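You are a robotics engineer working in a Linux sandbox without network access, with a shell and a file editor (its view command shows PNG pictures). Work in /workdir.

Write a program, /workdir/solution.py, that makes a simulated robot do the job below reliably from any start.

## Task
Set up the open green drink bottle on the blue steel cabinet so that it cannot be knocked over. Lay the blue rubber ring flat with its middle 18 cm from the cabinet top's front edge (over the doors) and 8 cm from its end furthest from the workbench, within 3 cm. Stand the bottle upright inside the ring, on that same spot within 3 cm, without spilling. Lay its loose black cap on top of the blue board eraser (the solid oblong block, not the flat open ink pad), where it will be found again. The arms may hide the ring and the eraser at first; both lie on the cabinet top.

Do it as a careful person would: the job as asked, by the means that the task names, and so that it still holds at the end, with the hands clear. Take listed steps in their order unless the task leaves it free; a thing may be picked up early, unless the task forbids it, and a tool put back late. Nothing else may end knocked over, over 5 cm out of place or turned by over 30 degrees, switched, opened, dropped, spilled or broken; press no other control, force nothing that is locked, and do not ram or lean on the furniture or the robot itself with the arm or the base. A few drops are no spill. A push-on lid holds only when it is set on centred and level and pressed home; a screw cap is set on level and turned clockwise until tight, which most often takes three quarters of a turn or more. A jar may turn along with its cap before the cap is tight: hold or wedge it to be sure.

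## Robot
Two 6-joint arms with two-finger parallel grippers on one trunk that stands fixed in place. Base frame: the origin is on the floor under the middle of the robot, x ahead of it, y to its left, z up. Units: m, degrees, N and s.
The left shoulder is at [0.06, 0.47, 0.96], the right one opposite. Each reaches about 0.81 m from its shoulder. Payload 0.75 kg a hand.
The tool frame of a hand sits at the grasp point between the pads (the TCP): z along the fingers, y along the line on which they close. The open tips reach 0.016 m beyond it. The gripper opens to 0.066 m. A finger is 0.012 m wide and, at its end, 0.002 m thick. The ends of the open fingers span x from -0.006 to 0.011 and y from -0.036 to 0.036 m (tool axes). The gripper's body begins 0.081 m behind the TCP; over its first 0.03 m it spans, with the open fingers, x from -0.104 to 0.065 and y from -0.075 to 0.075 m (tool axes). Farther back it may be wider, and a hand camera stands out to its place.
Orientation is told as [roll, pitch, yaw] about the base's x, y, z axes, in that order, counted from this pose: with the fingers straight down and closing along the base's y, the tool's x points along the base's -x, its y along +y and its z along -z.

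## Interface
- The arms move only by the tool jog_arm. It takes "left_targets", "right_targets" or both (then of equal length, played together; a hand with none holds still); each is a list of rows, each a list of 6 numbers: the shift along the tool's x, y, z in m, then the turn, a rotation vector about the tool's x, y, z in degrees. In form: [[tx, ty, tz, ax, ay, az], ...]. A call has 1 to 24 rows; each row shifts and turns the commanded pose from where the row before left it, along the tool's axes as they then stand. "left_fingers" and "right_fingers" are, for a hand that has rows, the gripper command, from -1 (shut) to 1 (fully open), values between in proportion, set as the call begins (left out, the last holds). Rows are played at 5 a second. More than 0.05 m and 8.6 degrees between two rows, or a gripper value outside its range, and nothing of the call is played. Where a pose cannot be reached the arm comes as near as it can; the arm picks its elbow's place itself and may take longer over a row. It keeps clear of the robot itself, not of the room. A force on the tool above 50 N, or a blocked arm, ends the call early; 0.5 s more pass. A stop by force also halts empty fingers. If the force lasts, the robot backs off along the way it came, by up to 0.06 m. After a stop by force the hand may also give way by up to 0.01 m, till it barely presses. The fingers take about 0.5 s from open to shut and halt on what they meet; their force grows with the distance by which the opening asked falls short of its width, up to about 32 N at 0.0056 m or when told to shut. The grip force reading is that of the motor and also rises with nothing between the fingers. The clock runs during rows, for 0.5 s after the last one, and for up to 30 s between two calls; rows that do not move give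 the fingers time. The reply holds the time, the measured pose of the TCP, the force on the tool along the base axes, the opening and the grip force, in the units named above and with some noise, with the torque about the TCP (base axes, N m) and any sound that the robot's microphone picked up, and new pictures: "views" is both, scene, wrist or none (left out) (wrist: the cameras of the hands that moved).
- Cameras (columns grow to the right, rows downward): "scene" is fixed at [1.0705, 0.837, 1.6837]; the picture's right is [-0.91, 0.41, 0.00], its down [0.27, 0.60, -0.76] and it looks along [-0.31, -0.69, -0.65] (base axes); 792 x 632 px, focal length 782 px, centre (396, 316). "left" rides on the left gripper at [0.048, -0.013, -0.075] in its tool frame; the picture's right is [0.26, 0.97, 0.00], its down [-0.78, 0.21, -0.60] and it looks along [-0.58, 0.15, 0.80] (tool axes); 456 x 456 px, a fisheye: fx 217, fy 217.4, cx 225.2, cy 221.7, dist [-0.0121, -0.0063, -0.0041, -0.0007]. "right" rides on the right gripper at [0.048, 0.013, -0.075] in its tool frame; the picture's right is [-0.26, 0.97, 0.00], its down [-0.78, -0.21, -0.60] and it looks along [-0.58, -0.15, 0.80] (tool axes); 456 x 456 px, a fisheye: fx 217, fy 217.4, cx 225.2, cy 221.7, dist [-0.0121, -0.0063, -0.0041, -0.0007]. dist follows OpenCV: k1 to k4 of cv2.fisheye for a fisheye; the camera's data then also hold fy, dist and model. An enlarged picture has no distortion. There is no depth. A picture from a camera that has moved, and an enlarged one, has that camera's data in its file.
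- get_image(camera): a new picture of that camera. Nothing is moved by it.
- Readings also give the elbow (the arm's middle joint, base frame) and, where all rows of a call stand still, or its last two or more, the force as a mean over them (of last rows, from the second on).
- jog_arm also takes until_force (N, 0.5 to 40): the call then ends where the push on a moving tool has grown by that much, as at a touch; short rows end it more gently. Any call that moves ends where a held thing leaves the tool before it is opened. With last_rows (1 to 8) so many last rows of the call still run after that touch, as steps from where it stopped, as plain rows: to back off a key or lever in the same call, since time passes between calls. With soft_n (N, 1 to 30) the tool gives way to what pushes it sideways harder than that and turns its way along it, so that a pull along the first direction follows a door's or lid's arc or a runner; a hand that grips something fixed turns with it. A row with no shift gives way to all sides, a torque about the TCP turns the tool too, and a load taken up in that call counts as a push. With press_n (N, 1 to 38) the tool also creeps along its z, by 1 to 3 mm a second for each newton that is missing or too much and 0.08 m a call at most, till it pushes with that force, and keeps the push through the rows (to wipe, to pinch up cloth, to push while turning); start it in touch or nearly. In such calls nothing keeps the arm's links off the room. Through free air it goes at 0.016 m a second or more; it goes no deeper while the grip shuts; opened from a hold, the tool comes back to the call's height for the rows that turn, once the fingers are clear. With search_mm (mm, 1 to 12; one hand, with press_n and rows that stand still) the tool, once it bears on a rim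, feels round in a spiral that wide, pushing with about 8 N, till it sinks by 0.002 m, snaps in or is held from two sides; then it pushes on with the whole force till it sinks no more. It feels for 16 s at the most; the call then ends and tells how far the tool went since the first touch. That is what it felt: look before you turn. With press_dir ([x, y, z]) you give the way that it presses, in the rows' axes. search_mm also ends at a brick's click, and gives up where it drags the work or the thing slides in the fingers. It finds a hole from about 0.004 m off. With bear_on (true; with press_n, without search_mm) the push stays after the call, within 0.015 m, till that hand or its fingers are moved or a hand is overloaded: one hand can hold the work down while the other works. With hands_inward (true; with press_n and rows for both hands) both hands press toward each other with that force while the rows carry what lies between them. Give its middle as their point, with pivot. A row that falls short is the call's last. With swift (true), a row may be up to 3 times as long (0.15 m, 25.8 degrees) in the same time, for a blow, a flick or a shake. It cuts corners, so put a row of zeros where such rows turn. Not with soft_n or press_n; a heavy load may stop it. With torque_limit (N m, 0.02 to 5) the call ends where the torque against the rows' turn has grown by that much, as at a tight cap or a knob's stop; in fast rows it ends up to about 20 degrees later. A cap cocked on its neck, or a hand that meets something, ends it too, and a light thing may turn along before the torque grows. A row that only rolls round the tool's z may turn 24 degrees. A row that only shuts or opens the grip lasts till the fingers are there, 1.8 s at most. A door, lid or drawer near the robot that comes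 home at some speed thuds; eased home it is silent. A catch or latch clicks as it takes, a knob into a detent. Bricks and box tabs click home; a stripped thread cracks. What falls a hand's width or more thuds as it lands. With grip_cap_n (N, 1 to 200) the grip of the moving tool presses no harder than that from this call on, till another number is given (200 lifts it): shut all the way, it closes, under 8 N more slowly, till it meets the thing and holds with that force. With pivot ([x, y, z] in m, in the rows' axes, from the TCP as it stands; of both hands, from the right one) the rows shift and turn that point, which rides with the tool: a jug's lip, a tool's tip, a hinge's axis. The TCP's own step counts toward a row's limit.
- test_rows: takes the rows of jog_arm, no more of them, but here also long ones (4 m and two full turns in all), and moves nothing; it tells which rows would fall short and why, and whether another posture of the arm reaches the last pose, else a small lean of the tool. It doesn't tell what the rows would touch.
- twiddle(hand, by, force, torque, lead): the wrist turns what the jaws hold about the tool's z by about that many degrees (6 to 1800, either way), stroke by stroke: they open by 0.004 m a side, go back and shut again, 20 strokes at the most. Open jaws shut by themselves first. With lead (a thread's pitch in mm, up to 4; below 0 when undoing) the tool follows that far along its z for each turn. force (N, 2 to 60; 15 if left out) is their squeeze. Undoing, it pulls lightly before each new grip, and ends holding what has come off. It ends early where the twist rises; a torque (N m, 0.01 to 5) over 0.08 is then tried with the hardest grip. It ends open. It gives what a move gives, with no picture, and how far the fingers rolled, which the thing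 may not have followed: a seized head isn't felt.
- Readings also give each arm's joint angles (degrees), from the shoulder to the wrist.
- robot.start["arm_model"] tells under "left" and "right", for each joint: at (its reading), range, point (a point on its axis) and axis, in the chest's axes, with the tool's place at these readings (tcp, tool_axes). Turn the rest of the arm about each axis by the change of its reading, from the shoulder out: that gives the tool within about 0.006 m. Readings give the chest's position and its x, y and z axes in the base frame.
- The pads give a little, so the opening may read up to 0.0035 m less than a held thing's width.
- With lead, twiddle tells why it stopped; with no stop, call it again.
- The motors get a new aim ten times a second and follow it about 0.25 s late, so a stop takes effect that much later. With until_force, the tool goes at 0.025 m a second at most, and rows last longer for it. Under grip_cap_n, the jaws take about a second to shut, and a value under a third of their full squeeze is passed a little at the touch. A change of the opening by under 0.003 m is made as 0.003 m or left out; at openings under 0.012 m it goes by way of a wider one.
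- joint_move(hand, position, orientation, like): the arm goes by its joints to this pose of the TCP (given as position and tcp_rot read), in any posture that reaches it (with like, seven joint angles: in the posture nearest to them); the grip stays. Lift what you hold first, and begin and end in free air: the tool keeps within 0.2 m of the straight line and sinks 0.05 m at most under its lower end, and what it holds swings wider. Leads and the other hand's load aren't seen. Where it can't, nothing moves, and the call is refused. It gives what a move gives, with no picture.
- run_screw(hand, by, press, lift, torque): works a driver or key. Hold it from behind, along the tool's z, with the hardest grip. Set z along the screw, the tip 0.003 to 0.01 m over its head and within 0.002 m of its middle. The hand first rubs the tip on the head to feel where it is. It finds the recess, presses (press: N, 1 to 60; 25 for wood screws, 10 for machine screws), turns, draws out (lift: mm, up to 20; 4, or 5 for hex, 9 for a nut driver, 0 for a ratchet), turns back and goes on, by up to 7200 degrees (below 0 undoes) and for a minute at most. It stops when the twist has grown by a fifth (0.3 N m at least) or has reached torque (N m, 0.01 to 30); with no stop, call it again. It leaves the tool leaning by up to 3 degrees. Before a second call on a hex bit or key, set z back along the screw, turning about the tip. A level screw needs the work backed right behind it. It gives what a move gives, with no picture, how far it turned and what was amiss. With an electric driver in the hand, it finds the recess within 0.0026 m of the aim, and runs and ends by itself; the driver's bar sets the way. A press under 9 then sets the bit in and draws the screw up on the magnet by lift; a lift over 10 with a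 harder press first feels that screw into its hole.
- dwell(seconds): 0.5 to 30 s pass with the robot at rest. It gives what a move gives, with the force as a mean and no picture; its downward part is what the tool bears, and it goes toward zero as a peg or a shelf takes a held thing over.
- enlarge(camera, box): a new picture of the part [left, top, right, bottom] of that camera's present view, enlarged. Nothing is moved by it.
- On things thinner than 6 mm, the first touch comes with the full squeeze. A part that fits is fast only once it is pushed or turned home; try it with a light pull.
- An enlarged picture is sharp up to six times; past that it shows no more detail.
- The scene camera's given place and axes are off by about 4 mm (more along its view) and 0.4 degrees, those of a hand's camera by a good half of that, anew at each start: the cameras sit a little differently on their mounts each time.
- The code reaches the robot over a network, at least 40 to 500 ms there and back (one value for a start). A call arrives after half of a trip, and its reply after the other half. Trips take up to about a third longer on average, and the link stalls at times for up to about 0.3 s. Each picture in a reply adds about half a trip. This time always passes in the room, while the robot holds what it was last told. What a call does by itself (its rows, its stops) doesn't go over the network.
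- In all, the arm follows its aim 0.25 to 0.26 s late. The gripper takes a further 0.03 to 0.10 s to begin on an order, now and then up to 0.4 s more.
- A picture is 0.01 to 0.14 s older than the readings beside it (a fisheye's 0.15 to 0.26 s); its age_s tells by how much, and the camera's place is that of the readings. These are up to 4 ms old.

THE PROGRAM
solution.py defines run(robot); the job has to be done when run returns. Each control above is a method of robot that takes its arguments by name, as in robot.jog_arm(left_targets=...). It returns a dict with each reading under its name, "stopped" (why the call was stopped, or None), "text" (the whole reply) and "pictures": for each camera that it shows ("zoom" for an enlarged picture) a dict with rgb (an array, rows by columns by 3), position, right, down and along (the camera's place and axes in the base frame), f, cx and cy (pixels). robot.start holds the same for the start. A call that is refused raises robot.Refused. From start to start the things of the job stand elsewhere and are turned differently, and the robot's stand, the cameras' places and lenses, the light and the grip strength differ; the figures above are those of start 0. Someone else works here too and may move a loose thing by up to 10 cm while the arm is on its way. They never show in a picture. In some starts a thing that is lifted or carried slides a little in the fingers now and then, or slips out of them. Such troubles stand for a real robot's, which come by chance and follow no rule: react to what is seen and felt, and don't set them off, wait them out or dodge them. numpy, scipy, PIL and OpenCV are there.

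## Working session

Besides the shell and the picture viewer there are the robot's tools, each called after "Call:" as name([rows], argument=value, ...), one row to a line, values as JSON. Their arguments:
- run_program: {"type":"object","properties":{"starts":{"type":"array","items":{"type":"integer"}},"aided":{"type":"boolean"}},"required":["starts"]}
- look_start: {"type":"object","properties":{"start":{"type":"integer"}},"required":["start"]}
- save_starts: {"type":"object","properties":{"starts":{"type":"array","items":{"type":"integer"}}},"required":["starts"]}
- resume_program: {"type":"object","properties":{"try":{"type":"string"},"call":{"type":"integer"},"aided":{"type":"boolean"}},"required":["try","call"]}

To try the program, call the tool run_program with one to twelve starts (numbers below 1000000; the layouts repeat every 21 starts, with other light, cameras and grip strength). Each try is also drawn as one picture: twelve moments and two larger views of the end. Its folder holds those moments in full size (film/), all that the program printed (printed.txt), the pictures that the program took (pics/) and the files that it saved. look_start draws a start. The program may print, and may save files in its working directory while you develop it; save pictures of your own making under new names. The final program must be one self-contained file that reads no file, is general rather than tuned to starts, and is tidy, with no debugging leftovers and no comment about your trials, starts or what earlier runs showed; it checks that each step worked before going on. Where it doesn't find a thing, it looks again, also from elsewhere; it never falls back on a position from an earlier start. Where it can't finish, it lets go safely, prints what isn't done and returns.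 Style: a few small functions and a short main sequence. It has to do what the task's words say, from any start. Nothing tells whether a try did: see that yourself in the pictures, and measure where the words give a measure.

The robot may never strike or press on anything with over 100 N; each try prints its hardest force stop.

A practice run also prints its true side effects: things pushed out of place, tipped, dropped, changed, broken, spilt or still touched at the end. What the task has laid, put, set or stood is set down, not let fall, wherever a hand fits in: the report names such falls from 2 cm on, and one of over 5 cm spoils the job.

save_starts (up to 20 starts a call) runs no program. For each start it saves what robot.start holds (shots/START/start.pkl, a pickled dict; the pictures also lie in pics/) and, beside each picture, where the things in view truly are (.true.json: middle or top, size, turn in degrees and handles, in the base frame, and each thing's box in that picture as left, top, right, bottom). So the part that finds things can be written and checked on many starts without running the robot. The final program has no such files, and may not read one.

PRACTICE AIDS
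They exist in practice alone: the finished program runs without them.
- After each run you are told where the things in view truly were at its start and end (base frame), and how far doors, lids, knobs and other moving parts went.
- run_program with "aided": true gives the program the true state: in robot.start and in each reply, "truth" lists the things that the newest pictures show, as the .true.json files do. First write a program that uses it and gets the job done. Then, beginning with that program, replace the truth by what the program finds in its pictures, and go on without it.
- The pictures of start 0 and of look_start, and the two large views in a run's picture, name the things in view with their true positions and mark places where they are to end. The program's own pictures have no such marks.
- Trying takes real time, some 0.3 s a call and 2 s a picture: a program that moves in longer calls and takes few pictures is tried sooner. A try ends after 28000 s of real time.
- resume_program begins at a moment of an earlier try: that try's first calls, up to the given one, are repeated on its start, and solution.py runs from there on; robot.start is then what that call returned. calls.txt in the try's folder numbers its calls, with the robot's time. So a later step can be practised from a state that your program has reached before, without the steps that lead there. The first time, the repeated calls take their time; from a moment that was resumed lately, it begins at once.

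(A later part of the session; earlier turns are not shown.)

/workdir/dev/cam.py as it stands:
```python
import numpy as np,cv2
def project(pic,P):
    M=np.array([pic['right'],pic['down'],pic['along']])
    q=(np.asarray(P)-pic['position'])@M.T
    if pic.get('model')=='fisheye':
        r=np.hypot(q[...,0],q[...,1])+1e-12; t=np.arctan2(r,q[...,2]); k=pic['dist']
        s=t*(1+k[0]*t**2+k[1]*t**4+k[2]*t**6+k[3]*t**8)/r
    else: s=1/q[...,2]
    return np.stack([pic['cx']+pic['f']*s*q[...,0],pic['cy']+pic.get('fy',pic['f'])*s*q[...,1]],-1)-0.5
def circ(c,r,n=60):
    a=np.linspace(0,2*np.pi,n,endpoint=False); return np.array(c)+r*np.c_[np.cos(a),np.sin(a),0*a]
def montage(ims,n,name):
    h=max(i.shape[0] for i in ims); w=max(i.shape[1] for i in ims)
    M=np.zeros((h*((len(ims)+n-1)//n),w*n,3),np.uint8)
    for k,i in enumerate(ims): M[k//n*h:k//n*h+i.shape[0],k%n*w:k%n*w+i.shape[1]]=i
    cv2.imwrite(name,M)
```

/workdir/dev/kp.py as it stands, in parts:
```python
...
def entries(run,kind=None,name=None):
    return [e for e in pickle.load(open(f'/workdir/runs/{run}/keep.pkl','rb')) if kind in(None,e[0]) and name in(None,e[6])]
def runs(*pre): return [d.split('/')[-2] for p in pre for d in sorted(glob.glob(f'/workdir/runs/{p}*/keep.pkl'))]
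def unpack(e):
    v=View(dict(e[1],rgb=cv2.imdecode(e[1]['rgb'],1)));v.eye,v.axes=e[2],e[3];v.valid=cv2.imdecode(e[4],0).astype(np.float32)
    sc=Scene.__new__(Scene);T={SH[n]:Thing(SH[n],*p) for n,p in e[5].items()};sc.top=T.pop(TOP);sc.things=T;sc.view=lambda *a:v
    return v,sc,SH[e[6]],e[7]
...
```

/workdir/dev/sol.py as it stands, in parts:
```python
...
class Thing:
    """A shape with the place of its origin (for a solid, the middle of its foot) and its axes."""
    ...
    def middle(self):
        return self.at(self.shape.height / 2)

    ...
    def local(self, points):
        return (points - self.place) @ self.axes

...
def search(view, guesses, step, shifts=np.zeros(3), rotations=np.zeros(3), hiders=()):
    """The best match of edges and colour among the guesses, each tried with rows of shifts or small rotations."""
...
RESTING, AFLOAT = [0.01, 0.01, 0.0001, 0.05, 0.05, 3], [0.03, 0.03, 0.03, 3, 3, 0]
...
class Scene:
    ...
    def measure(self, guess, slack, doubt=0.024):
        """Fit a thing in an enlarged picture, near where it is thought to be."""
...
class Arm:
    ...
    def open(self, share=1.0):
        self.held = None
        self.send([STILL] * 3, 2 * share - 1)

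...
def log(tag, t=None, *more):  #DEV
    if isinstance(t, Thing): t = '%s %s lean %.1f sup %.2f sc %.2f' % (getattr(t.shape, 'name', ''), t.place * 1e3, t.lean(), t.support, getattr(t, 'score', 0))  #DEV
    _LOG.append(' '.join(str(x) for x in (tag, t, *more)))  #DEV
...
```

```bash
cd /workdir/dev && cat src/b_world.py src/c_arm.py
```

```text
# ---------------------------------------------------------------- the cabinet and what is on it

CABINET_HEIGHT = 0.9
# In the cabinet top's frame: x toward the workbench, y toward the doors, z up.
RING_SPOT = np.array([-0.37 + 0.08, 0.22 - 0.18, 0.0])
CABINET_BLOCK = np.array([(-0.37, -0.22, -0.9), (0.37, 0.22, 0.0)])
WALL_BLOCK = np.array([(-3.0, -1.0, -0.9), (3.0, -0.225, 2.0)])
FIRST_AID_BLOCK = np.array([(-0.185, -0.23, 0.345), (0.19, -0.062, 0.8)])
SEEN = 0.4  # the share of an outline that must lie on edges for a thing to count as seen
RESTING, AFLOAT = [0.01, 0.01, 0.0001, 0.05, 0.05, 3], [0.03, 0.03, 0.03, 3, 3, 0]


def block_corners(block):
    return np.stack(np.meshgrid(*block.T), -1).reshape(-1, 3)


def block_distance(block, points):
    beyond = np.abs(points - block.mean(0)) - (block[1] - block[0]) / 2
    return np.linalg.norm(np.maximum(beyond, 0), axis=-1) + np.minimum(beyond.max(-1), 0)


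class Scene:
    """The cabinet top and the last seen places of the things on it."""

    def __init__(self, robot):
        self.robot, self.top, self.things = robot, None, {}
        self.camera = View(robot.start["pictures"]["scene"])

    def view(self, thing=None):
        """A new scene picture, enlarged round a thing if one is given."""
        if thing is None:
            view = View(self.robot.get_image(camera="scene")["pictures"]["scene"])
        else:
            size = np.array(self.camera.valid.shape[::-1])
            half = max(0.085, thing.shape.height / 2 + 0.025) / self.camera.pixel_size(thing.middle())
            middle = np.clip(self.camera.project(thing.middle()), half, size - half)
            box = np.r_[middle - half, middle + half].astype(int).tolist()
            view = View(self.robot.enlarge(camera="scene", box=box)["pictures"]["zoom"])
        if self.top is not None:
            view.blank(self.top.placed(block_corners(FIRST_AID_BLOCK)))
        return view

    def others(self, shape):
        return [thing for thing in self.things.values() if thing.shape is not shape]

    def find_top(self):
        """Find the cabinet top as the blue oblong of its size."""
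        view = self.view()
        spots = grid(0.02, 0.6, 0.7, 0) + [0.7, 0, CABINET_HEIGHT]
        blue = spots[sample(view.mask("blue"), view.project(spots)[None])[0] > 0.5]
        if not len(blue):
            raise Trouble("the cabinet is not to be seen")
        guesses = [Thing(TOP, np.median(blue, 0), turn(UP * yaw)) for yaw in range(0, 180, 3)]
        top = search(view, guesses, 0.016, grid(0.016, 0.26, 0.26, 0))
        # The back stands against the wall, so the doors are on the robot's side.
        top = top.moved(0, UP * (180 if top.local(np.zeros(3))[1] < 0 else 0))
        view.blank(top.placed(block_corners(FIRST_AID_BLOCK)))
        guesses = [top.moved((top.place - view.eye) * farther, UP * yaw)
                   for yaw in grid(0.75, 3) for farther in grid(0.01, 0.03)]
        top = search(view, guesses, 0.005, grid(0.005, 0.06, 0.06, 0))
        # A seam near each end looks like an edge, so the end is put where the blue stops.
        strips = grid(0.002, 0.04, 0.16, 0).reshape(41, -1, 3) + [-TOP.core[0], 0.04, 0]
        blue = sample(view.mask("blue"), view.project(top.placed(strips))) > 0.5
        if blue[-1].any():
            top = top.moved(top.axes[:, 0] * (0.041 - 0.002 * np.median(blue[:, blue[-1]].sum(0))))
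        self.top = fit(view, top, [0.02, 0.02, 0.02, 0.4, 0.4, 1], 0.008)
        if self.top.support < SEEN:
            raise Trouble("the cabinet top is not to be seen")

    def range_top(self):
        """Set the top's distance from the camera by the apparent size of the bottle, which is seen more sharply."""
        bottle = self.measure(self.need(BOTTLE), AFLOAT)
        if bottle.support > SEEN:
            eye = self.camera.eye
            self.top = self.top.moved((eye - self.top.place) * self.top.local(bottle.place)[2] / self.top.local(eye)[2])
            self.things[BOTTLE] = bottle

    def measure(self, guess, slack, doubt=0.024):
        """Fit a thing in an enlarged picture, near where it is thought to be."""
        view, hiders = self.view(guess), self.others(guess.shape)
        keep('measure', view, self, guess.shape, guess.place, guess.axes, slack is AFLOAT, doubt)  #DEV
        plane, leans = (view.axes, grid(3, 6, 6, 0)) if slack is AFLOAT else (guess.axes, np.zeros((1, 3)))
        near = search(view, [guess.moved(0, lean) for lean in leans], 0.002,
                      grid(0.002, doubt, doubt, 0) @ plane.T, hiders=hiders)
        return fit(view, near, slack, 0.004, hiders)

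    def rested(self, thing, height=0.0):
        """The thing lying flat straight below, at a height over the top."""
        yaw = np.degrees(np.arctan2(*(thing.axes[:, 0] @ self.top.axes)[1::-1]))
        return Thing(thing.shape, self.top.placed(level(self.top.local(thing.place)) + UP * height),
                     self.top.axes @ turn(UP * yaw))

    def sweep_top(self, view, shape):
        """The best match for a shape that lies anywhere on the top."""
        middle = np.array([-0.18, 0.0, 0.0])
        guesses = [Thing(shape, self.top.placed(middle), self.top.axes @ turn(UP * yaw))
                   for yaw in (np.arange(0, 180, 7.5) if shape is ERASER else [0])]
        return search(view, guesses, 0.005, (grid(0.005, 0.36, 0.21, 0) - middle) @ self.top.axes.T)

    def guesses(self, shape):
        if shape in self.things:
            yield self.things[shape]
        if shape is CAP and ERASER in self.things:
            yield Thing(CAP, self.things[ERASER].at(ERASER.height), self.top.axes)
        yield self.sweep_top(self.view(), shape)

    def find(self, shape):
        """Look for a resting thing where it was last, then all over the top. None if it is not seen."""
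        for guess in self.guesses(shape):
            thing = self.measure(guess, RESTING)
            log('find', thing, self.top.local(thing.place) * 1e3)  #DEV
            if thing.support > SEEN:
                self.things[shape] = thing
                return thing
        return None

    def has_moved(self, shape):
        """Whether a thing is seen beside its last place."""
        seen = self.measure(self.things[shape], RESTING, 0.05)
        log('check', seen, (seen.place - self.things[shape].place) * 1e3)  #DEV
        return seen.support > SEEN and apart(seen.place, self.things[shape].place) > 0.008

    def need(self, shape):
        thing = self.find(shape)
        if thing is None:
            raise Trouble(f"the {shape.name} is not to be seen")
        return thing

    def clearance(self, points, radii, skip=()):
        """For poses x spheres: the least gap to each obstacle as a share of the gap that is wished for there."""
        local = self.top.local(points)
        gaps = [(block_distance(WALL_BLOCK, local), 0.03), (block_distance(FIRST_AID_BLOCK, local), 0.04)]
        if TOP not in skip:
            gaps.append((block_distance(CABINET_BLOCK, local), 0.012))
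        gaps += [(thing.distance(points), 0.04 if shape is BOTTLE else 0.015)
                 for shape, thing in self.things.items() if shape not in skip]
        return np.stack([(gap - radii).min(-1) / wish for gap, wish in gaps], -1)


# ---------------------------------------------------------------- the arms

LINK, WRIST = 0.303, 0.2  # the length of the upper arm and of the forearm, and from the wrist to the TCP
SHOULDER_LAG, ELBOW_LAG = 4.4, 0.7  # in degrees; the shoulder's is for each metre of reach
FINGERS_DOWN = np.diag([-1.0, 1.0, -1.0])
LEVEL_TILT = 96
# Spheres (x, y, z, radius) that cover the hand, and corners round one open finger, in the tool frame.
HAND_SPHERES = np.array([
    (3, 35, 5, 12), (3, -35, 5, 12), (2, 45, -20, 20), (2, -45, -20, 20), (0, 50, -55, 28), (0, -50, -55, 28),
    (0, 50, -95, 30), (0, -50, -95, 30), (0, 0, -100, 40), (42, 0, -90, 28), (-75, 0, -100, 35),
    (0, 0, -150, 40), (0, 0, -200, 45)]) / 1000
FINGER_HULL = np.array([(-1.4, 33, 16), (8.1, 33, 16), (8.1, 36.4, 16), (-27, 40, -60), (27, 70, -55),
                        (0, 70, -80), (-27, 40, -80)]) / 1000
STILL = [0.0] * 6


def hand_axes(heading, tilt):
    """Tool axes with the fingers tilted from straight down toward a heading, and closing along a level line."""
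    return turn(UP * heading) @ turn([0, -tilt, 0]) @ FINGERS_DOWN


def is_level(pose):
    return pose.axes[2, 2] > -0.3


def stand_off(pose, back, up):
    return pose.moved(UP * up - unit(level(pose.axes[:, 2])) * back)


def way_through(start, poses, pace):
    """Poses along straight lines from a start through the given ones, at most `pace` metres apart."""
    way = []
    for last, goal in zip([start, *poses], poses):
        length = max(apart(goal.place, last.place), np.linalg.norm(turn_vector(goal.axes @ last.axes.T)) / 200)
        way += [last.toward(goal, share) for share in np.linspace(0, 1, 2 + int(length / pace))[1:]]
    return way


class Arm:
    """One arm. Its true pose in the scene is its reading with a shift and a twist, which its camera finds."""

    def __init__(self, robot, side):
        self.robot, self.side, self.reading = robot, side, robot.start
        self.shoulder = np.add(robot.start["chest position"], robot.start["arm_model"][side]["point"][1])
        self.shift, self.twist = np.zeros(3), np.eye(3)
        self.mount = None  # where the hand's camera sees the fingers, in the tool frame
        self.held = None  # a gripped thing, and the pose of the hand when it was there
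        self.taken_from = None
        self.restart(self.read_pose())

    def restart(self, aim):
        """Begin anew from a commanded pose."""
        self.aim = self.target = aim
        self.raising, self.sag = np.zeros(2), np.zeros(3)

    def read_pose(self):
        rotation = Rotation.from_euler("xyz", self.reading[f"{self.side}_tcp_rot"], degrees=True)
        return Thing(FINGERS, self.reading[f"{self.side}_position"], rotation.as_matrix() @ FINGERS_DOWN)

    def pose(self):
        read = self.read_pose()
        return Thing(FINGERS, read.place + self.shift, read.axes @ self.twist)

    def as_read(self, pose):
        return Thing(FINGERS, pose.place - self.shift, pose.axes @ self.twist.T)

    def correct(self, true_pose):
        read = self.read_pose()
        self.shift, self.twist = true_pose.place - read.place, read.axes.T @ true_pose.axes

    def gap(self):
        return self.reading[f"{self.side}_finger_gap"]

    def load(self, pose=None):
        """The gripped thing, with the hand as it stands or at a given pose."""
        return self.held[0].carried(self.held[1], pose or self.pose())

    def heading(self, point):
        return np.degrees(np.arctan2(*(point - self.shoulder)[1::-1]))

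    def home(self, level_hand):
        """The drawn-back pose for a level hand, or for one that points down."""
        heading = -65 * np.sign(self.shoulder[1])
        place = self.shoulder + turn(UP * heading) @ [0.40 if level_hand else 0.29, 0, 0.2]
        return Thing(FINGERS, place + self.shift, hand_axes(heading, LEVEL_TILT if level_hand else 10) @ self.twist)

    def joints(self, pose):
        """The places of the wrist and of the raised elbow for a pose."""
        span = pose.at(-WRIST) - self.shoulder
        raised = unit(np.cross(span, np.cross(UP, span))) * np.sqrt(max(LINK ** 2 - span @ span / 4, 0))
        return self.shoulder + span, self.shoulder + span / 2 + raised

    def lifts(self, pose):
        """The angles by which the shoulder and the elbow are turned upward for a pose."""
        span = pose.at(-WRIST) - self.shoulder
        fold = np.arccos(min(np.linalg.norm(span) / (2 * LINK), 1))
        return np.degrees([np.arcsin(unit(span)[2]) + fold, -2 * fold])

    def with_lead(self, pose):
        """The command for a pose: friction holds back the elbow and the shoulder while they raise the arm."""
        wrist, elbow = self.joints(pose)
        axis = unit(np.cross(wrist - self.shoulder, UP))
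        leads = self.raising * [SHOULDER_LAG * np.linalg.norm(level(pose.at(-WRIST / 2) - self.shoulder)), ELBOW_LAG]
        for centre, lead in ((elbow, leads[1]), (self.shoulder, leads[0])):
            pose = pose.carried(Thing(None, centre), Thing(None, centre, turn(axis * lead)))
        return pose

    def send(self, rows, fingers=None, **options):
        if fingers is not None:
            options[f"{self.side}_fingers"] = fingers
        self.reading = self.robot.jog_arm(**{f"{self.side}_targets": rows}, **options)
        trace(self, rows)  #DEV
        if self.reading["stopped"]:
            self.restart(self.read_pose())
            raise Trouble(f"the {self.side} arm was stopped: {self.reading['stopped']}")

    def jog(self, poses, pace):
        """Move through poses in straight lines, by at most `pace` metres a row."""
        aims = []
        for pose in way_through(self.target, [self.as_read(pose).moved(self.sag) for pose in poses], pace):
            before = self.raising
            self.raising = np.clip(before + (self.lifts(pose) - self.lifts(self.target)) / 0.2, 0, 1)
            if np.abs(self.raising - before).max() > 0.3:
                aims.append(self.with_lead(self.target))
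            aims.append(self.with_lead(pose))
            self.target = pose
        way = [self.aim, *way_through(self.aim, aims, 0.04)]
        rows = [np.r_[a.local(b.place), turn_vector(a.axes.T @ b.axes)].tolist() for a, b in zip(way, way[1:])]
        self.aim = way[-1]
        for first in range(0, len(rows), 23):
            self.send(rows[first:first + 23] + [STILL])

    def swing(self, pose):
        """Go to a pose in line with the arm by its joints, so that the wrist may pass its straight position."""
        goal = self.as_read(pose)
        angles = Rotation.from_matrix(goal.axes @ FINGERS_DOWN).as_euler("xyz", degrees=True)
        like = [self.reading[f"{self.side}_joint angles"][0], 0, 0, 90, 0, -25 if is_level(pose) else 90, 0]
        self.reading = self.robot.joint_move(hand=self.side, position=goal.place.tolist(),
                                             orientation=angles.tolist(), like=like)
        trace(self, [], (goal.place, goal.axes))  #DEV
        arrived = not self.reading["stopped"] and apart(self.read_pose().place, goal.place) < 0.04
        self.restart(goal if arrived else self.read_pose())
        if not arrived:
            raise Trouble(f"the {self.side} arm did not get to its pose")

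    def ease(self, goal, tolerance, stride=0.02):
        """Go slowly and straight to a pose, and make up for the sag that the readings show after each stride."""
        way = way_through(self.pose(), [goal], stride)
        for number, pose in enumerate(way + [goal] * 3, 1):
            self.jog([pose], 0.008)
            miss = pose.place - self.pose().place
            self.sag = np.clip(self.sag + 0.6 * miss, -0.018, 0.018)
            if number >= len(way) and np.linalg.norm(miss) < tolerance:
                break

    def lower(self, goal):
        """Go down to a pose and a little beyond it, which the soft joints turn into a light touch."""
        self.ease(goal.moved(UP * 0.008), 0.003)
        self.jog([goal.moved(UP * -0.006)], 0.002)

    def shut(self, force):
        self.send([STILL] * 6, -1, grip_cap_n=force)

    def open(self, share=1.0):
        self.held = None
        self.send([STILL] * 3, 2 * share - 1)

    def view(self):
        """A new picture from the hand's camera, placed in the scene, without the hand and its load."""
        view, read = View(self.robot.get_image(camera=self.side)["pictures"][self.side]), self.read_pose()
        rows, columns = np.indices(view.valid.shape)
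        view.valid *= np.hypot(columns - view.data["cx"], rows - view.data["cy"]) < view.data["f"] * 1.03
        if self.mount is None and self.gap() > 0.065:
            fingers = fit(view, search(view, [read], 0.001, grid(0.001, 0.008, 0.008, 0.008)),
                          [0.003] * 3 + [0.1] * 3, 0.002)
            log('mount', read.local(fingers.place) * 1e3, '%.2f' % fingers.support)  #DEV
            if fingers.support > 0.7:
                self.mount = read.local(fingers.place)
        fingers = read if self.mount is None else read.moved(read.axes @ self.mount)
        camera = Thing(None, view.eye, view.axes).carried(fingers, self.pose())
        view.eye, view.axes = camera.place, camera.axes
        for side in (1, -1):
            view.blank(self.pose().placed((FINGER_HULL - [0, 0.033 - self.gap() / 2, 0]) * [1, side, 1]))
        if self.held:
            view.blank(self.load().placed(self.load().shape.mesh.reshape(-1, 3)))
        return view

    def strain(self, pose):
        """How awkward a pose is, from 0 up; about 1 at the end of the reach or where the wrist would flip."""
        read = self.as_read(pose)
        wrist, elbow = self.joints(read)
        stretch = max(0, np.linalg.norm(wrist - self.shoulder) - 0.575) / 0.028
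        if is_level(pose):
            return stretch ** 4
        side = unit(np.cross(UP, wrist - self.shoulder))
        down, aside = read.axes[:, 2] @ np.cross(side, unit(wrist - elbow)), abs(read.axes[:, 2] @ side)
        bend = np.hypot(down, aside) if down > 0 else aside + down
        return stretch ** 4 + (max(0, 0.35 - bend) / 0.25) ** 4

    def spheres(self, pose):
        """The centres and radii of spheres that cover the forearm, the hand and its load."""
        wrist, elbow = self.joints(pose)
        load = self.load(pose).placed(self.held[0].shape.mesh[::4, ::3].reshape(-1, 3)) if self.held else wrist[None]
        return (np.vstack([pose.placed(HAND_SPHERES[:, :3]), np.linspace(wrist, elbow, 6), load]),
                np.r_[HAND_SPHERES[:, 3], np.full(6, 0.04), np.zeros(len(load))])


def pose_cost(scene, arm, poses, skip=()):
    """For each pose, how awkward it is and how near it comes to things; from about 1 on it will not do."""
    centres, radii = zip(*map(arm.spheres, poses))
    crowding = np.maximum(1 - scene.clearance(np.array(centres), radii[0], skip), 0)
    return 1.5 * (crowding ** 2).sum(-1) + [arm.strain(pose) for pose in poses]


def travel(scene, arm, goal):
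    """Move the hand to a pose by a short way that keeps clear of things; a load is kept low."""
    start, ways = arm.pose(), []
    for aside in grid(0.05, 0.15, 0.15, 0):
        for rise in (0, 0.02, 0.04, 0.08, 0.14, 0.2, 0.26):
            floor = [-9, -9, min(start.place[2], goal.place[2]) + rise]
            corners = np.array([start.place, *np.maximum([start.place, goal.place] + aside, floor), goal.place])
            lengths = np.cumsum(np.linalg.norm(np.diff(corners, axis=0), axis=1)) + 1e-6
            ways.append((lengths[-1] + (2 * rise if arm.held else 0), corners, np.r_[0, lengths] / lengths[-1]))
    best, least = None, np.inf
    for length, corners, shares in sorted(ways, key=lambda way: way[0]):
        if length > least:
            break
        poses = [Thing(FINGERS, [np.interp(share, shares, column) for column in corners.T],
                       start.toward(goal, share).axes) for share in np.r_[shares[1:], np.linspace(0, 1, 22)[1:-1]]]
        cost = length * (1 + 20 * pose_cost(scene, arm, poses[3:]).mean())
        if cost < least:
            best, least = poses[:3], cost
            worst = pose_cost(scene, arm, poses).max()  #DEV
    log('travel', arm.side, *[scene.top.local(p.place) * 1e3 for p in [start] + best], 'worst %.2f' % worst)  #DEV
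    arm.jog(best, 0.015 if arm.held else 0.025)


def bend_wrist(scene, arm, level_hand):
    """Change between the level hand and the one that points down. The wrist passes its straight position."""
    if is_level(arm.pose()) != level_hand:
        travel(scene, arm, Thing(FINGERS, arm.home(True).place, arm.home(not level_hand).axes))
        arm.swing(Thing(FINGERS, arm.home(True).place, arm.home(level_hand).axes))


def locate(scene, arm, shape, doubt):
    """Correct the hand's pose by sighting a known thing with its camera. False if that is not where it was."""
    view, known, others = arm.view(), scene.things[shape], scene.others(shape)
    keep('locate', view, scene, shape, doubt, is_level(arm.pose()))  #DEV
    seen = search(view, [known], doubt / 10, grid(doubt / 10, doubt, doubt, doubt), hiders=others)
    slack = [0.015, 0.015, 0.015, 3, 3, 3 if shape is ERASER else 0]
    seen = fit(view, seen, slack, 0.004, others)
    first = turned = seen  #DEV
    if not is_level(arm.pose()):
        # The neighbours and the cabinet's edges, which a level hand hardly sees, tell how the hand is turned.
        group = Thing(Group([known, *others, scene.top]), known.place)
        turned = search(view, [group.moved(seen.place - known.place)], 0.0015, rotations=grid(1, *[200 * doubt] * 3))
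        turned = fit(view, turned, [0.004] * 3 + [2] * 3, 0.003)
        seen, slack = known.carried(group, turned), [0.004] * 3 + [0.1] * 3
    seen = fit(view, seen, slack, 0.002, others)
    log('locate', arm.side, shape.name, 'moved', (seen.middle() - known.middle()) * 1e3, turn_vector(seen.axes @ known.axes.T), 'sup %.2f %.2f %.2f' % (first.support, turned.support, seen.support)); snap(view, [turned, seen])  #DEV
    if seen.support > SEEN:
        arm.correct(arm.pose().carried(seen, known))
        log('   shift', arm.shift * 1e3, 'twist', turn_vector(arm.twist))  #DEV
    return seen.support > SEEN
```

```bash
cd /workdir/dev && cat src/d_task.py src/z_dev.py build.py kp.py rep.py; ls; ls /workdir /workdir/runs 2>/dev/null | head -80
```

```text
# ---------------------------------------------------------------- taking and setting down

GRIP_WIDTHS = {RING: (0.008, 0.03), BOTTLE: (0.046, 0.063), CAP: (0.052, 0.063)}
GRIP_FORCES = {RING: 25, BOTTLE: 200, CAP: 15}
LOOK_OUTS = {RING: [(0.05, 0.06), (0.012, 0.028)], BOTTLE: [(0.11, 0.02), (0.052, 0.006), (0.022, 0.002)],
             CAP: [(0.05, 0.06), (0.035, 0.018)]}  # how far back from the grip, and how far above it


def grasps(arm, thing, tilt, side):
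    """Poses, from various headings, in which the hand holds the ring by its tube or the cap across its rim."""
    aside, tip_height = (0.052 * side, 0.002) if thing.shape is RING else (0.0, 0.003)
    poses = []
    for swing in range(-40, 41, 5):
        axes = hand_axes(arm.heading(thing.place) + swing, tilt)
        tip = axes @ [0.008, 0, 0.016]
        pad = level(axes @ [0.004, 0, 0.009])
        poses.append(Thing(FINGERS, thing.place + axes[:, 1] * aside - pad + UP * (tip_height - tip[2]), axes))
    return poses


def plan_low_move(scene, arms, thing, goal):
    """The cost, arm and poses of the easiest way to take the ring or the cap from its place to a goal."""
    plans = []
    for arm in arms:
        for tilt in range(30, 58, 3):
            for side in (1, -1) if thing.shape is RING else (0,):
                total, poses = (max(0, tilt - 42) / 22) ** 2, []
                for end in (thing, goal):
                    options = grasps(arm, end, tilt, side)
                    under = ERASER if scene.top.local(end.place)[2] > 0.015 else None
                    costs = (pose_cost(scene, arm, options, (thing.shape, TOP, under)) + np.linspace(-0.3, 0.3, 17) ** 2
                             + pose_cost(scene, arm, [stand_off(pose, 0.05, 0.03) for pose in options],
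                                         (thing.shape, TOP)) / 2)
                    total, poses = total + costs.min(), poses + [options[costs.argmin()]]
                plans.append((total, arm, *poses))
    cost, arm, grasp, release = min(plans, key=lambda plan: plan[0])
    log('plan', thing.shape.name, arm.side, '%.2f' % cost, *[np.array([np.degrees(np.arccos(-p.axes[2, 2])), np.degrees(np.arctan2(p.axes[1, 2], p.axes[0, 2])) - arm.heading(p.place), arm.strain(p) * 100]) for p in (grasp, release)])  #DEV
    if cost > 4:
        raise Trouble(f"the {thing.shape.name} cannot be reached")
    return cost, arm, grasp, release


def neck_grasp(arm, bottle):
    """The pose in which a level hand holds the bottle's neck, in line with its arm."""
    axes = hand_axes(0, LEVEL_TILT)
    read = (axes @ arm.twist.T)[:, 2]
    axes = turn(UP * (arm.heading(bottle.place - arm.shift) - np.degrees(np.arctan2(read[1], read[0])))) @ axes
    return Thing(FINGERS, bottle.at(0.181) - axes @ [0.003, 0, 0.003], axes)


def is_gripping(arm):
    least, most = GRIP_WIDTHS[arm.held[0].shape]
    return least < arm.gap() < most


def check_grip(arm):
    if not is_gripping(arm):
        raise Trouble(f"the {arm.held[0].shape.name} is not in the fingers")


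def take(scene, arm, shape, grasp):
    """Close in on a thing by way of look-outs, where the hand locates itself, then grip it and lift it a little."""
    bend_wrist(scene, arm, shape is BOTTLE)
    travel(scene, arm, stand_off(grasp, *LOOK_OUTS[shape][0]))
    for number, look_out in enumerate(LOOK_OUTS[shape]):
        arm.ease(stand_off(grasp, *look_out), 0.004, 0.03)
        if (number == 0 and scene.has_moved(shape)) or not locate(scene, arm, shape, 0.012 if number else 0.04):
            raise Trouble(f"the {shape.name} is no longer where it was")
        if shape is BOTTLE:
            grasp = neck_grasp(arm, scene.things[BOTTLE])
    arm.ease(grasp, 0.002, 0.015)
    log('at grasp', grasp.local(arm.pose().place) * 1e3); peek(scene, arm, shape)  #DEV
    arm.shut(GRIP_FORCES[shape])
    log('gap', arm.gap())  #DEV
    arm.taken_from = scene.things.pop(shape)
    arm.held = arm.taken_from, arm.pose()
    check_grip(arm)
    arm.ease(stand_off(arm.pose(), 0, 0.02), 0.005, 0.03)
    check_grip(arm)


def let_go(scene, arm, height=0.0):
    """Open the hand on a thing that rests at a height over the top."""
    thing = scene.rested(arm.load(), height)
    scene.things[thing.shape] = thing
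    arm.open(0.6 if thing.shape is RING else 1.0)


def put_low(scene, arm, goal, release):
    """Carry the ring or the cap to a goal, with the hand turned as in `release`, and set it down."""
    release = release.moved(goal.place - arm.load(release).place)
    travel(scene, arm, stand_off(release, 0, 0.022))
    check_grip(arm)
    arm.lower(release)
    peek(scene, arm, goal.shape)  #DEV
    let_go(scene, arm, scene.top.local(goal.place)[2])


def sight_bottle(scene, arm):
    """Measure the bottle in the hand with the scene camera."""
    check_grip(arm)
    bottle = scene.measure(arm.load(), AFLOAT)
    log('held', bottle, 'vs expected', (bottle.place - arm.load().place) * 1e3, 'top', scene.top.local(bottle.place) * 1e3); truth(scene)  #DEV
    if bottle.support > SEEN:
        arm.held = bottle, arm.pose()


def holding_bottle(scene, arm, foot, straighten):
    """The pose of the hand, in line with its arm, that brings the bottle's foot to a place."""
    sight_bottle(scene, arm)
    bottle, read = arm.load(), arm.read_pose().axes[:, 2]
    swing = arm.heading(foot - arm.shift) - np.degrees(np.arctan2(read[1], read[0]))
    righting = np.degrees(np.cross(bottle.axes[:, 2], scene.top.axes[:, 2])) * straighten
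    return arm.pose().carried(bottle, bottle.moved(foot - bottle.place, righting).moved(0, UP * swing))


def put_bottle(scene, arm, foot):
    """Carry the bottle just over the ring's height to a place and lower it there, under the scene camera's eye."""
    arm.ease(holding_bottle(scene, arm, scene.rested(arm.load(), 0.034).place, True), 0.003)
    arm.ease(holding_bottle(scene, arm, foot + UP * 0.034, True), 0.002, 0.06)
    for height in (0.026, 0.014):
        arm.ease(holding_bottle(scene, arm, foot + UP * height, False), 0.002)
    arm.lower(holding_bottle(scene, arm, foot, False))
    sight_bottle(scene, arm)  #DEV
    let_go(scene, arm)


def put_back(scene, arm):
    """Set a thing that is still in the fingers down where it was taken from."""
    if not is_gripping(arm):
        let_go(scene, arm)
    elif arm.taken_from.shape is BOTTLE:
        put_bottle(scene, arm, arm.taken_from.place)
    else:
        put_low(scene, arm, arm.taken_from, arm.held[1])


def park(scene, arm):
    """Empty the hand and draw it back."""
    if arm.held:
        put_back(scene, arm)
    home = arm.home(is_level(arm.pose()))
    if scene.top is None:
        arm.swing(home)
    elif apart(home.place, arm.pose().place) > 0.04:
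        if pose_cost(scene, arm, [arm.pose()])[0] > 0.2:
            arm.jog([stand_off(arm.pose(), 0.004, 0.02), stand_off(arm.pose(), 0.04, 0.045)], 0.008)
        travel(scene, arm, home)
        arm.swing(home)
    if arm.gap() < 0.065:
        arm.open()


# ---------------------------------------------------------------- the job

def survey(scene, arms):
    for arm in arms:
        park(scene, arm)
    if scene.top is None:
        scene.find_top()
        scene.range_top()
    for shape in (BOTTLE, ERASER, RING, CAP):
        scene.need(shape)
    truth(scene)  #DEV


def lay_ring(scene, arms):
    goal = Thing(RING, scene.top.placed(RING_SPOT), scene.top.axes)
    cost, arm, grasp, release = plan_low_move(scene, arms, scene.things[RING], goal)
    take(scene, arm, RING, grasp)
    put_low(scene, arm, goal, release)


def stand_bottle(scene, arms):
    bottle, goal = scene.things[BOTTLE], Thing(BOTTLE, scene.things[RING].place)
    arm = min(arms[::-1], key=lambda arm: round(pose_cost(
        scene, arm, [neck_grasp(arm, bottle), neck_grasp(arm, goal)], [BOTTLE]).sum()))
    take(scene, arm, BOTTLE, neck_grasp(arm, bottle))
    if apart(scene.need(RING).place, goal.place) > 0.008:
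        raise Trouble("the ring is no longer where it was")
    put_bottle(scene, arm, scene.things[RING].place)


def lay_cap(scene, arms):
    goal = Thing(CAP, scene.things[ERASER].at(ERASER.height), scene.top.axes)
    cost, arm, grasp, release = plan_low_move(scene, arms, scene.things[CAP], goal)
    take(scene, arm, CAP, grasp)
    travel(scene, arm, stand_off(release, 0.015, 0.035))
    log('believed cap', scene.top.local(arm.load().middle()) * 1e3, 'eraser', scene.top.local(scene.things[ERASER].middle()) * 1e3); truth(scene)  #DEV
    if scene.has_moved(ERASER) or not locate(scene, arm, ERASER, 0.015):
        raise Trouble("the eraser is no longer where it was")
    log('believed2 cap', scene.top.local(arm.load().middle()) * 1e3)  #DEV
    put_low(scene, arm, goal, release)


def unfinished(scene):
    """The steps that the last survey does not show as done, in their order."""
    ring, bottle, cap, eraser = (scene.things[shape] for shape in (RING, BOTTLE, CAP, ERASER))
    done = {lay_ring: apart(ring.place, scene.top.placed(RING_SPOT)) < 0.017,
            stand_bottle: apart(bottle.place, ring.place) < 0.011,
            lay_cap: apart(cap.place, eraser.at(ERASER.height)) < 0.013}
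    return [step for step in STEPS if not done[step]]


STEPS = {lay_ring: "laying the ring on its spot", stand_bottle: "standing the bottle in the ring",
         lay_cap: "laying the cap on the eraser"}


def run(robot):
    scene, arms = Scene(robot), [Arm(robot, "left"), Arm(robot, "right")]
    to_do = list(STEPS)
    for tries_left in range(8, -1, -1):
        try:
            survey(scene, arms)
            to_do = unfinished(scene)
            if not to_do or not tries_left:
                break
            to_do[0](scene, arms)
        except (Trouble, robot.Refused) as trouble:
            print(f"Trouble: {trouble}")
            log('TROUBLE', trouble)  #DEV
    print("Not done: " + "; ".join(STEPS[step] for step in to_do) if to_do else "Done.")
np.set_printoptions(precision=1, suppress=True, linewidth=200)  #DEV
_LOG, _N, _T = [], [0], []  #DEV
def log(tag, t=None, *more):  #DEV
    if isinstance(t, Thing): t = '%s %s lean %.1f sup %.2f sc %.2f' % (getattr(t.shape, 'name', ''), t.place * 1e3, t.lean(), t.support, getattr(t, 'score', 0))  #DEV
    _LOG.append(' '.join(str(x) for x in (tag, t, *more)))  #DEV
def trace(arm, rows, goal=None):  #DEV
    _T.append((arm.side, rows, goal, {k: v for k, v in arm.reading.items() if k.startswith(arm.side) or k in ('time_s', 'text')}, arm.held[0].shape.name if arm.held else None))  #DEV
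    r = arm.reading; cmd = arm.read_pose().place - arm.target.place + arm.sag  #DEV
    _LOG.append('  . %.1f %s n%d miss %s at %s q %s F %s gap %.1f %s' % (r['time_s'], arm.side[0], len(rows), cmd * 1e3, arm.read_pose().place * 1e3, np.round(r[arm.side + '_joint angles']).astype(int), np.round(r[arm.side + '_force']).astype(int), arm.gap() * 1e3, r['stopped'] or ''))  #DEV
def snap(view, things):  #DEV
    im = view.data['rgb'][:, :, ::-1].copy(); _N[0] += 1  #DEV
    for t in things:  #DEV
        P, r, c = t.dbg[:3] if hasattr(t, 'dbg') else (lambda P: (P, np.zeros(len(P)), np.full(len(P), 9)))(t.outline(view.eye)[0])  #DEV
        for u, rr, cc in zip(view.project(P), r, c): cv2.circle(im, tuple(np.round(np.clip(u, -99, 9999)).astype(int).tolist()), 1, (0, 255, 255) if abs(rr) < 1 and cc > 3 else (0, 0, 255), -1)  #DEV
    cv2.imwrite('snap%02d.jpg' % _N[0], im); _LOG.append('   snap %d' % _N[0])  #DEV
def peek(scene, arm, shape):  #DEV
    t = arm.load() if arm.held else scene.things[shape]; snap(arm.view(), [t.moved(0)]); snap(scene.view(t), [t.moved(0)]); truth(scene)  #DEV
def truth(scene):  #DEV
    if 'truth' not in scene.robot.start: return  #DEV
    T = {t['name']: t for t in scene.robot.get_image(camera='scene')['truth']}; tt = T['steel cabinet top']; tt = Thing(TOP, tt['top'], turn(UP * (tt['yaw'] + 180)))  #DEV
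    log('   truth', *['%s %s t%s' % (n[-4:], tt.local(np.array(T[n]['centre'])) * 1e3, T[n].get('tilt')) for n in ('ball ring', 'drink bottle', 'lid', 'board eraser') if n in T])  #DEV
_K = []  #DEV
def keep(kind, view, scene, shape, *more):  #DEV
    if kind == 'locate' or shape is not BOTTLE: _K.append((kind, dict(view.data, rgb=cv2.imencode('.png', view.data['rgb'])[1]), view.eye, view.axes, cv2.imencode('.png', view.valid.astype(np.uint8))[1], {t.shape.name: (t.place, t.axes) for t in [scene.top, *scene.things.values()]}, shape.name, more))  #DEV
_run = run  #DEV
def run(robot):  #DEV
    import traceback  #DEV
    try: _run(robot)  #DEV
    except Exception: print(traceback.format_exc()[-600:]); _LOG.append(traceback.format_exc())  #DEV
    finally: __import__('pickle').dump(_K, open('keep.pkl', 'wb')); __import__('pickle').dump(_T, open('trace.pkl', 'wb')); open('log.txt', 'w').write('\n'.join(_LOG) + '\n')  #DEV
import glob,sys
s=''.join(open(f).read() for f in sorted(glob.glob('/workdir/dev/src/?_*.py')))
open('/workdir/dev/sol.py','w').write(s)
if 'final' in sys.argv: s=''.join(l for l in s.splitlines(True) if '#DEV' not in l)
open('/workdir/solution.py','w').write(s)
compile(s,'s','exec');print(len(s.splitlines()),'lines')
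import sol
from sol import *
import pickle,glob,sys,time
from cam import montage
from multiprocessing import Pool
cv2.setNumThreads(1)
for n in('log','snap','keep'):setattr(sol,n,lambda *a:None)
SH={s.name:s for s in(RING,BOTTLE,CAP,ERASER,TOP)}
def entries(run,kind=None,name=None):
    return [e for e in pickle.load(open(f'/workdir/runs/{run}/keep.pkl','rb')) if kind in(None,e[0]) and name in(None,e[6])]
def runs(*pre): return [d.split('/')[-2] for p in pre for d in sorted(glob.glob(f'/workdir/runs/{p}*/keep.pkl'))]
def unpack(e):
    v=View(dict(e[1],rgb=cv2.imdecode(e[1]['rgb'],1)));v.eye,v.axes=e[2],e[3];v.valid=cv2.imdecode(e[4],0).astype(np.float32)
    sc=Scene.__new__(Scene);T={SH[n]:Thing(SH[n],*p) for n,p in e[5].items()};sc.top=T.pop(TOP);sc.things=T;sc.view=lambda *a:v
    return v,sc,SH[e[6]],e[7]
def draw(view,things,k=1,text=''):
    im=cv2.resize(view.data['rgb'][:,:,::-1].copy(),None,fx=k,fy=k,interpolation=cv2.INTER_AREA if k<1 else cv2.INTER_CUBIC)
    for t in things:
        if t is None or not hasattr(t,'dbg'): continue
        P,r,c,_=t.dbg;lim=max(.0008/view.pixel_size(t.middle()),2)/2.5
        for u,rr,cc in zip(view.project(P),r,c):
            cv2.circle(im,tuple(np.round((u+.5)*k-.5).astype(int)),1,(255,0,255) if cc<=3 else (0,255,255) if abs(rr)<lim else (0,0,255),-1)
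    cv2.putText(im,text,(5,20),0,.6,(255,255,255),2)
    return im
import sys,glob,re,numpy as np
def nums(s): return np.array(re.findall(r'-?\d+\.?\d*(?:e[-+]\d+)?',s),float)
for d in sorted(glob.glob(f'/workdir/runs/{sys.argv[1]}_start*'),key=lambda d:int(d.split('start')[1])):
    L=open(d+'/log.txt').read().splitlines();o=[d.split('start')[1]]
    sup={}
    for l in L:
        w=l.split()
        if not w:continue
        if w[0]=='find':sup.setdefault(w[1][0],[]).append(float(w[w.index('sup')+1]))
        if w[0]=='held':sup.setdefault('h',[]).append(float(w[w.index('sup')+1]))
        if w[0]=='locate':sup.setdefault(w[2][0].upper(),[]).append(float(w[-1]));sup.setdefault('G',[]).append(float(w[-2]))
    o.append(' '.join('%s%.0f'%(k,100*min(v)) for k,v in sorted(sup.items())))
    o.append('plan '+' '.join(l.split()[2][0]+l.split()[3] for l in L if l.startswith('plan')))
    o.append('worst %.2f'%max([float(l.split()[-1]) for l in L if l.startswith('travel')]+[0]))
    o.append('gap '+' '.join('%.0f'%(1e3*float(l.split()[1])) for l in L if l.startswith('gap')))
    S=np.array([nums(l) for l in L if l.startswith('   shift')]+[[0]*6])
    o.append('sh %.0f tw %.1f'%(np.linalg.norm(S[:,:3],axis=1).max(),np.linalg.norm(S[:,3:],axis=1).max()))
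    o.append('lean %.1f'%max([float(l.split('lean')[1].split()[0]) for l in L if l.startswith('held')]+[0]))
    o.append("troubles %d"%sum(l.startswith("TROUBLE") for l in L))
    print(' | '.join(o))
a.png
build.py
cal.py
calf.py
cam.py
data.py
jm.py
jm2.py
kp.py
miss.py
rep.py
snaps.py
sol.py
src
t1.py
t2.py
t3.py
t4.py
t5.py
t6.py
t7.py
tail.sh
tr.py
/workdir:
dev
pics
runs
shots
solution.py
start0

/workdir/runs:
002_start0
003_start0
004_start0
004_start1
004_start10
004_start12
004_start13
004_start15
004_start16
004_start3
004_start4
004_start5
004_start7
004_start8
008_start0
009_start1
009_start2
009_start3
009_start4
009_start5
009_start6
010_start4
010_start7
010_start8
010_start9
011_start4
011_start5
011_start7
011_start8
012_start10
012_start11
012_start12
012_start13
012_start14
012_start15
012_start16
012_start17
012_start18
012_start19
```

View /workdir/start0/pics/000_scene.png

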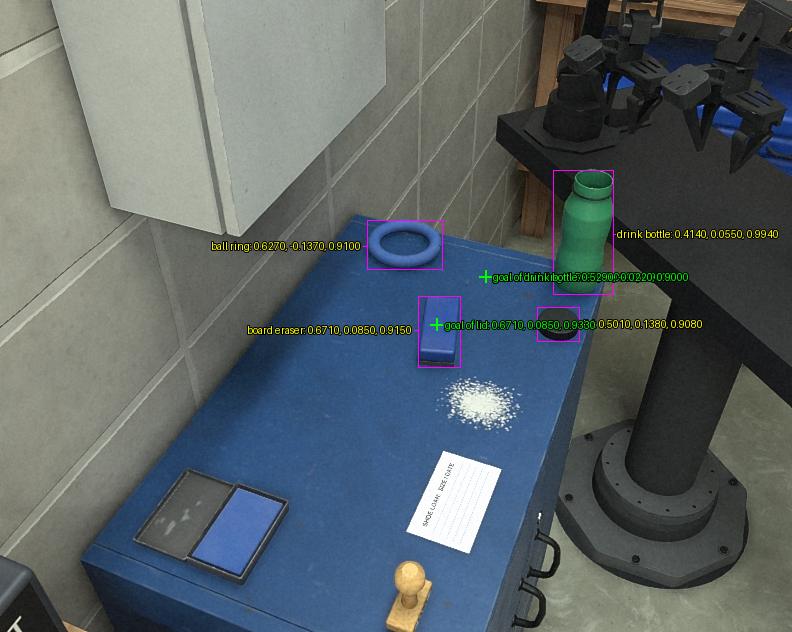

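```bash
cd /workdir/dev && cat t7.py t6.py t4.py data.py; sed -n 1,60p cam.py; ls /workdir/shots | tr '\n' ' '
```

```text
from t2 import *
def one(s):
    d=tr.start(s);T=tr.truth(s);sc=Scene(Fake(d));sc.find_top();v=sc.view();ims=[]
    for k in range(2):
        t=sc.sweep_top(v,ERASER);v.blank(t.placed(ERASER.mesh.reshape(-1,3)*[2,1.5,1]))
        z=sc.view(t);f=fit(z,t,[0]*6,.002);im=draw(z,[f]);cv2.putText(im,'%d %.2f'%(s,t.score),(90,50),0,1.5,(255,255,255),3)
        im[z.mask('black')>.5,2]=160
        ims.append(cv2.resize(im[:,80:-80],(300,300),interpolation=cv2.INTER_AREA))
    return ims
if __name__=='__main__':
    montage(sum(Pool(2).map(one,[31,4,14,78,39,51,15,36,42]),[]),6,'a.png')
from t2 import *
prof=ERASER.profile*1000
V=[Solid("eraser","blue",prof,p,core=(21,56)) for p in ([(0,30),(5,30)],[(3,30),(10,30),(17,30)],[(5,30),(20,30)],[(3,30),(15,15),(25,15)])]
def one(s):
    d=tr.start(s);T=tr.truth(s);sc=Scene(Fake(d));sc.find_top();v=sc.view();o=[s]
    tt=T['steel cabinet top'];tt=Thing(TOP,tt['top'],turn(UP*(tt['yaw']+180)))
    pad=['pad'];T['pad']={'centre':tt.placed(np.array([.29,-.05,0]))}
    f=v.edge_field();v.edge_field=lambda:f
    if not pad:return [s]+[1,0]*len(V)
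    for S in V:
        for n,r in (('board eraser',.01),(pad[0],.07)):
            c=np.round(level(tt.local(np.array(T[n]['centre'])))/.005)*.005
            yaws=np.arange(0,180,7.5) if r>.02 else [round((T[n]['yaw']-T['steel cabinet top']['yaw'])/7.5)*7.5]
            o.append(search(v,[Thing(S,sc.top.placed(c),sc.top.axes@turn(UP*y)) for y in yaws],.005,grid(.005,r,r,0)@sc.top.axes.T).score)
    return o
if __name__=='__main__':
    A=np.array(Pool(2).map(one,tr.all_starts()));np.set_printoptions(precision=2)
    for k in range(len(V)):
        r=A[:,2+2*k]/A[:,1+2*k];i=np.argsort(-r)[:8];print(A[i,0],r[i],'min',np.sort(A[:,1+2*k])[:3])
from t2 import *
def one(s):
    d=tr.start(s);T=tr.truth(s);t0=time.time();sc=Scene(Fake(d));sol.SEEN=0.0
    try:sc.find_top()
    except Trouble as e:return s,'%d %s'%(s,e),True,draw(sc.camera,[]),[1]*5
    top=sc.top;tt=T['steel cabinet top'];tt=Thing(TOP,tt['top'],turn(UP*(tt['yaw']+180)))
    b=sc.measure(Thing(CAP,top.placed(level(tt.local(np.array(T['lid']['centre'])))),top.axes),[.01,.01,0,0,0,0],.03)
    e=top.local(b.middle())-tt.local(np.array(T['lid']['centre']))
    o='%d err %s %.2f lean %.1f bottle %.2f'%(s,e*1e3,top.support,top.lean(),b.support)
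    return s,o+' %.1fs'%(time.time()-t0),np.linalg.norm(e)>.008,draw(sc.camera,[top]),[*e*1e3,top.support,top.lean()]
if __name__=='__main__':
    S=[int(a) for a in sys.argv[1:]] or tr.all_starts()
    R=Pool(2).map(one,S)
    for r in R:
        if r[2] or len(S)<25:print(r[1])
    A=np.array([r[4] for r in R]);print('mean',A.mean(0),'sd',A.std(0),'min sup',A[:,3].min())
    B=[r[3] for r in R if r[2]][:4]
    if B:montage(B,2,'a.png')
import pickle,glob,re
def load(run='004'):
    D={}
    for f in glob.glob(f'/workdir/runs/{run}_start*/out.pkl'):
        D[int(re.search(r'start(\d+)',f).group(1))]={e['tag']:e for e in pickle.load(open(f,'rb'))}
    return dict(sorted(D.items()))
import numpy as np,cv2
def project(pic,P):
    M=np.array([pic['right'],pic['down'],pic['along']])
    q=(np.asarray(P)-pic['position'])@M.T
    if pic.get('model')=='fisheye':
        r=np.hypot(q[...,0],q[...,1])+1e-12; t=np.arctan2(r,q[...,2]); k=pic['dist']
        s=t*(1+k[0]*t**2+k[1]*t**4+k[2]*t**6+k[3]*t**8)/r
    else: s=1/q[...,2]
    return np.stack([pic['cx']+pic['f']*s*q[...,0],pic['cy']+pic.get('fy',pic['f'])*s*q[...,1]],-1)-0.5
def circ(c,r,n=60):
    a=np.linspace(0,2*np.pi,n,endpoint=False); return np.array(c)+r*np.c_[np.cos(a),np.sin(a),0*a]
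def montage(ims,n,name):
    h=max(i.shape[0] for i in ims); w=max(i.shape[1] for i in ims)
    M=np.zeros((h*((len(ims)+n-1)//n),w*n,3),np.uint8)
    for k,i in enumerate(ims): M[k//n*h:k//n*h+i.shape[0],k%n*w:k%n*w+i.shape[1]]=i
    cv2.imwrite(name,M)
0 1 10 11 12 13 14 15 16 17 18 19 2 21 22 23 24 25 26 27 28 29 3 30 31 32 33 34 35 36 37 38 39 4 40 42 43 44 45 46 47 48 49 5 50 51 52 53 54 55 56 57 58 59 6 60 61 63 64 65 66 67 68 69 7 70 71 72 73 74 75 76 77 78 79 8 80 81 82 9 
```

```bash
cd /workdir/dev && cat > e1.py <<'EOF'
from kp import *
import re
def true_local(run,key):
    for l in open(f'/workdir/runs/{run}/log.txt'):
        m=re.search(key+r' \[([^\]]*)\]',l)
        if l.strip().startswith('truth') and m: return np.array(m.group(1).split(),float)
def one(run):
    E=entries(run,'measure','eraser');T=true_local(run,'aser');o=[];rng=np.random.default_rng(1)
    for e in E[:7]:
        v,sc,sh,(p,a,af,doubt)=unpack(e)
        t=sc.measure(Thing(sh,p,a),RESTING,doubt)
        o.append('%.0f/%.0f/%.0f'%(np.linalg.norm(sc.top.local(t.middle())*1e3-T),t.support*100,t.score*100))
    return run+' '+' '.join(o)
if __name__=='__main__':
    for r in Pool(2).map(one,runs('011','012')):print(r)
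EOF
time python3 e1.py
```

```text
multiprocessing.pool.RemoteTraceback: 
"""
Traceback (most recent call last):
  File "/workdir/dev/e1.py", line 12, in one
    o.append('%.0f/%.0f/%.0f'%(np.linalg.norm(sc.top.local(t.middle())*1e3-T),t.support*100,t.score*100))
                                              ~~~~~~~~~~~~~~~~~~~~~~~~~~~~^~
TypeError: unsupported operand type(s) for -: 'float' and 'NoneType'
"""

The above exception was the direct cause of the following exception:

Traceback (most recent call last):
  File "/workdir/dev/e1.py", line 15, in <module>
    for r in Pool(2).map(one,runs('011','012')):print(r)
             ~~~~~~~~~~~^^^^^^^^^^^^^^^^^^^^^^^
TypeError: unsupported operand type(s) for -: 'float' and 'NoneType'

real	0m6.582s
user	0m11.903s
sys	0m0.565s
```

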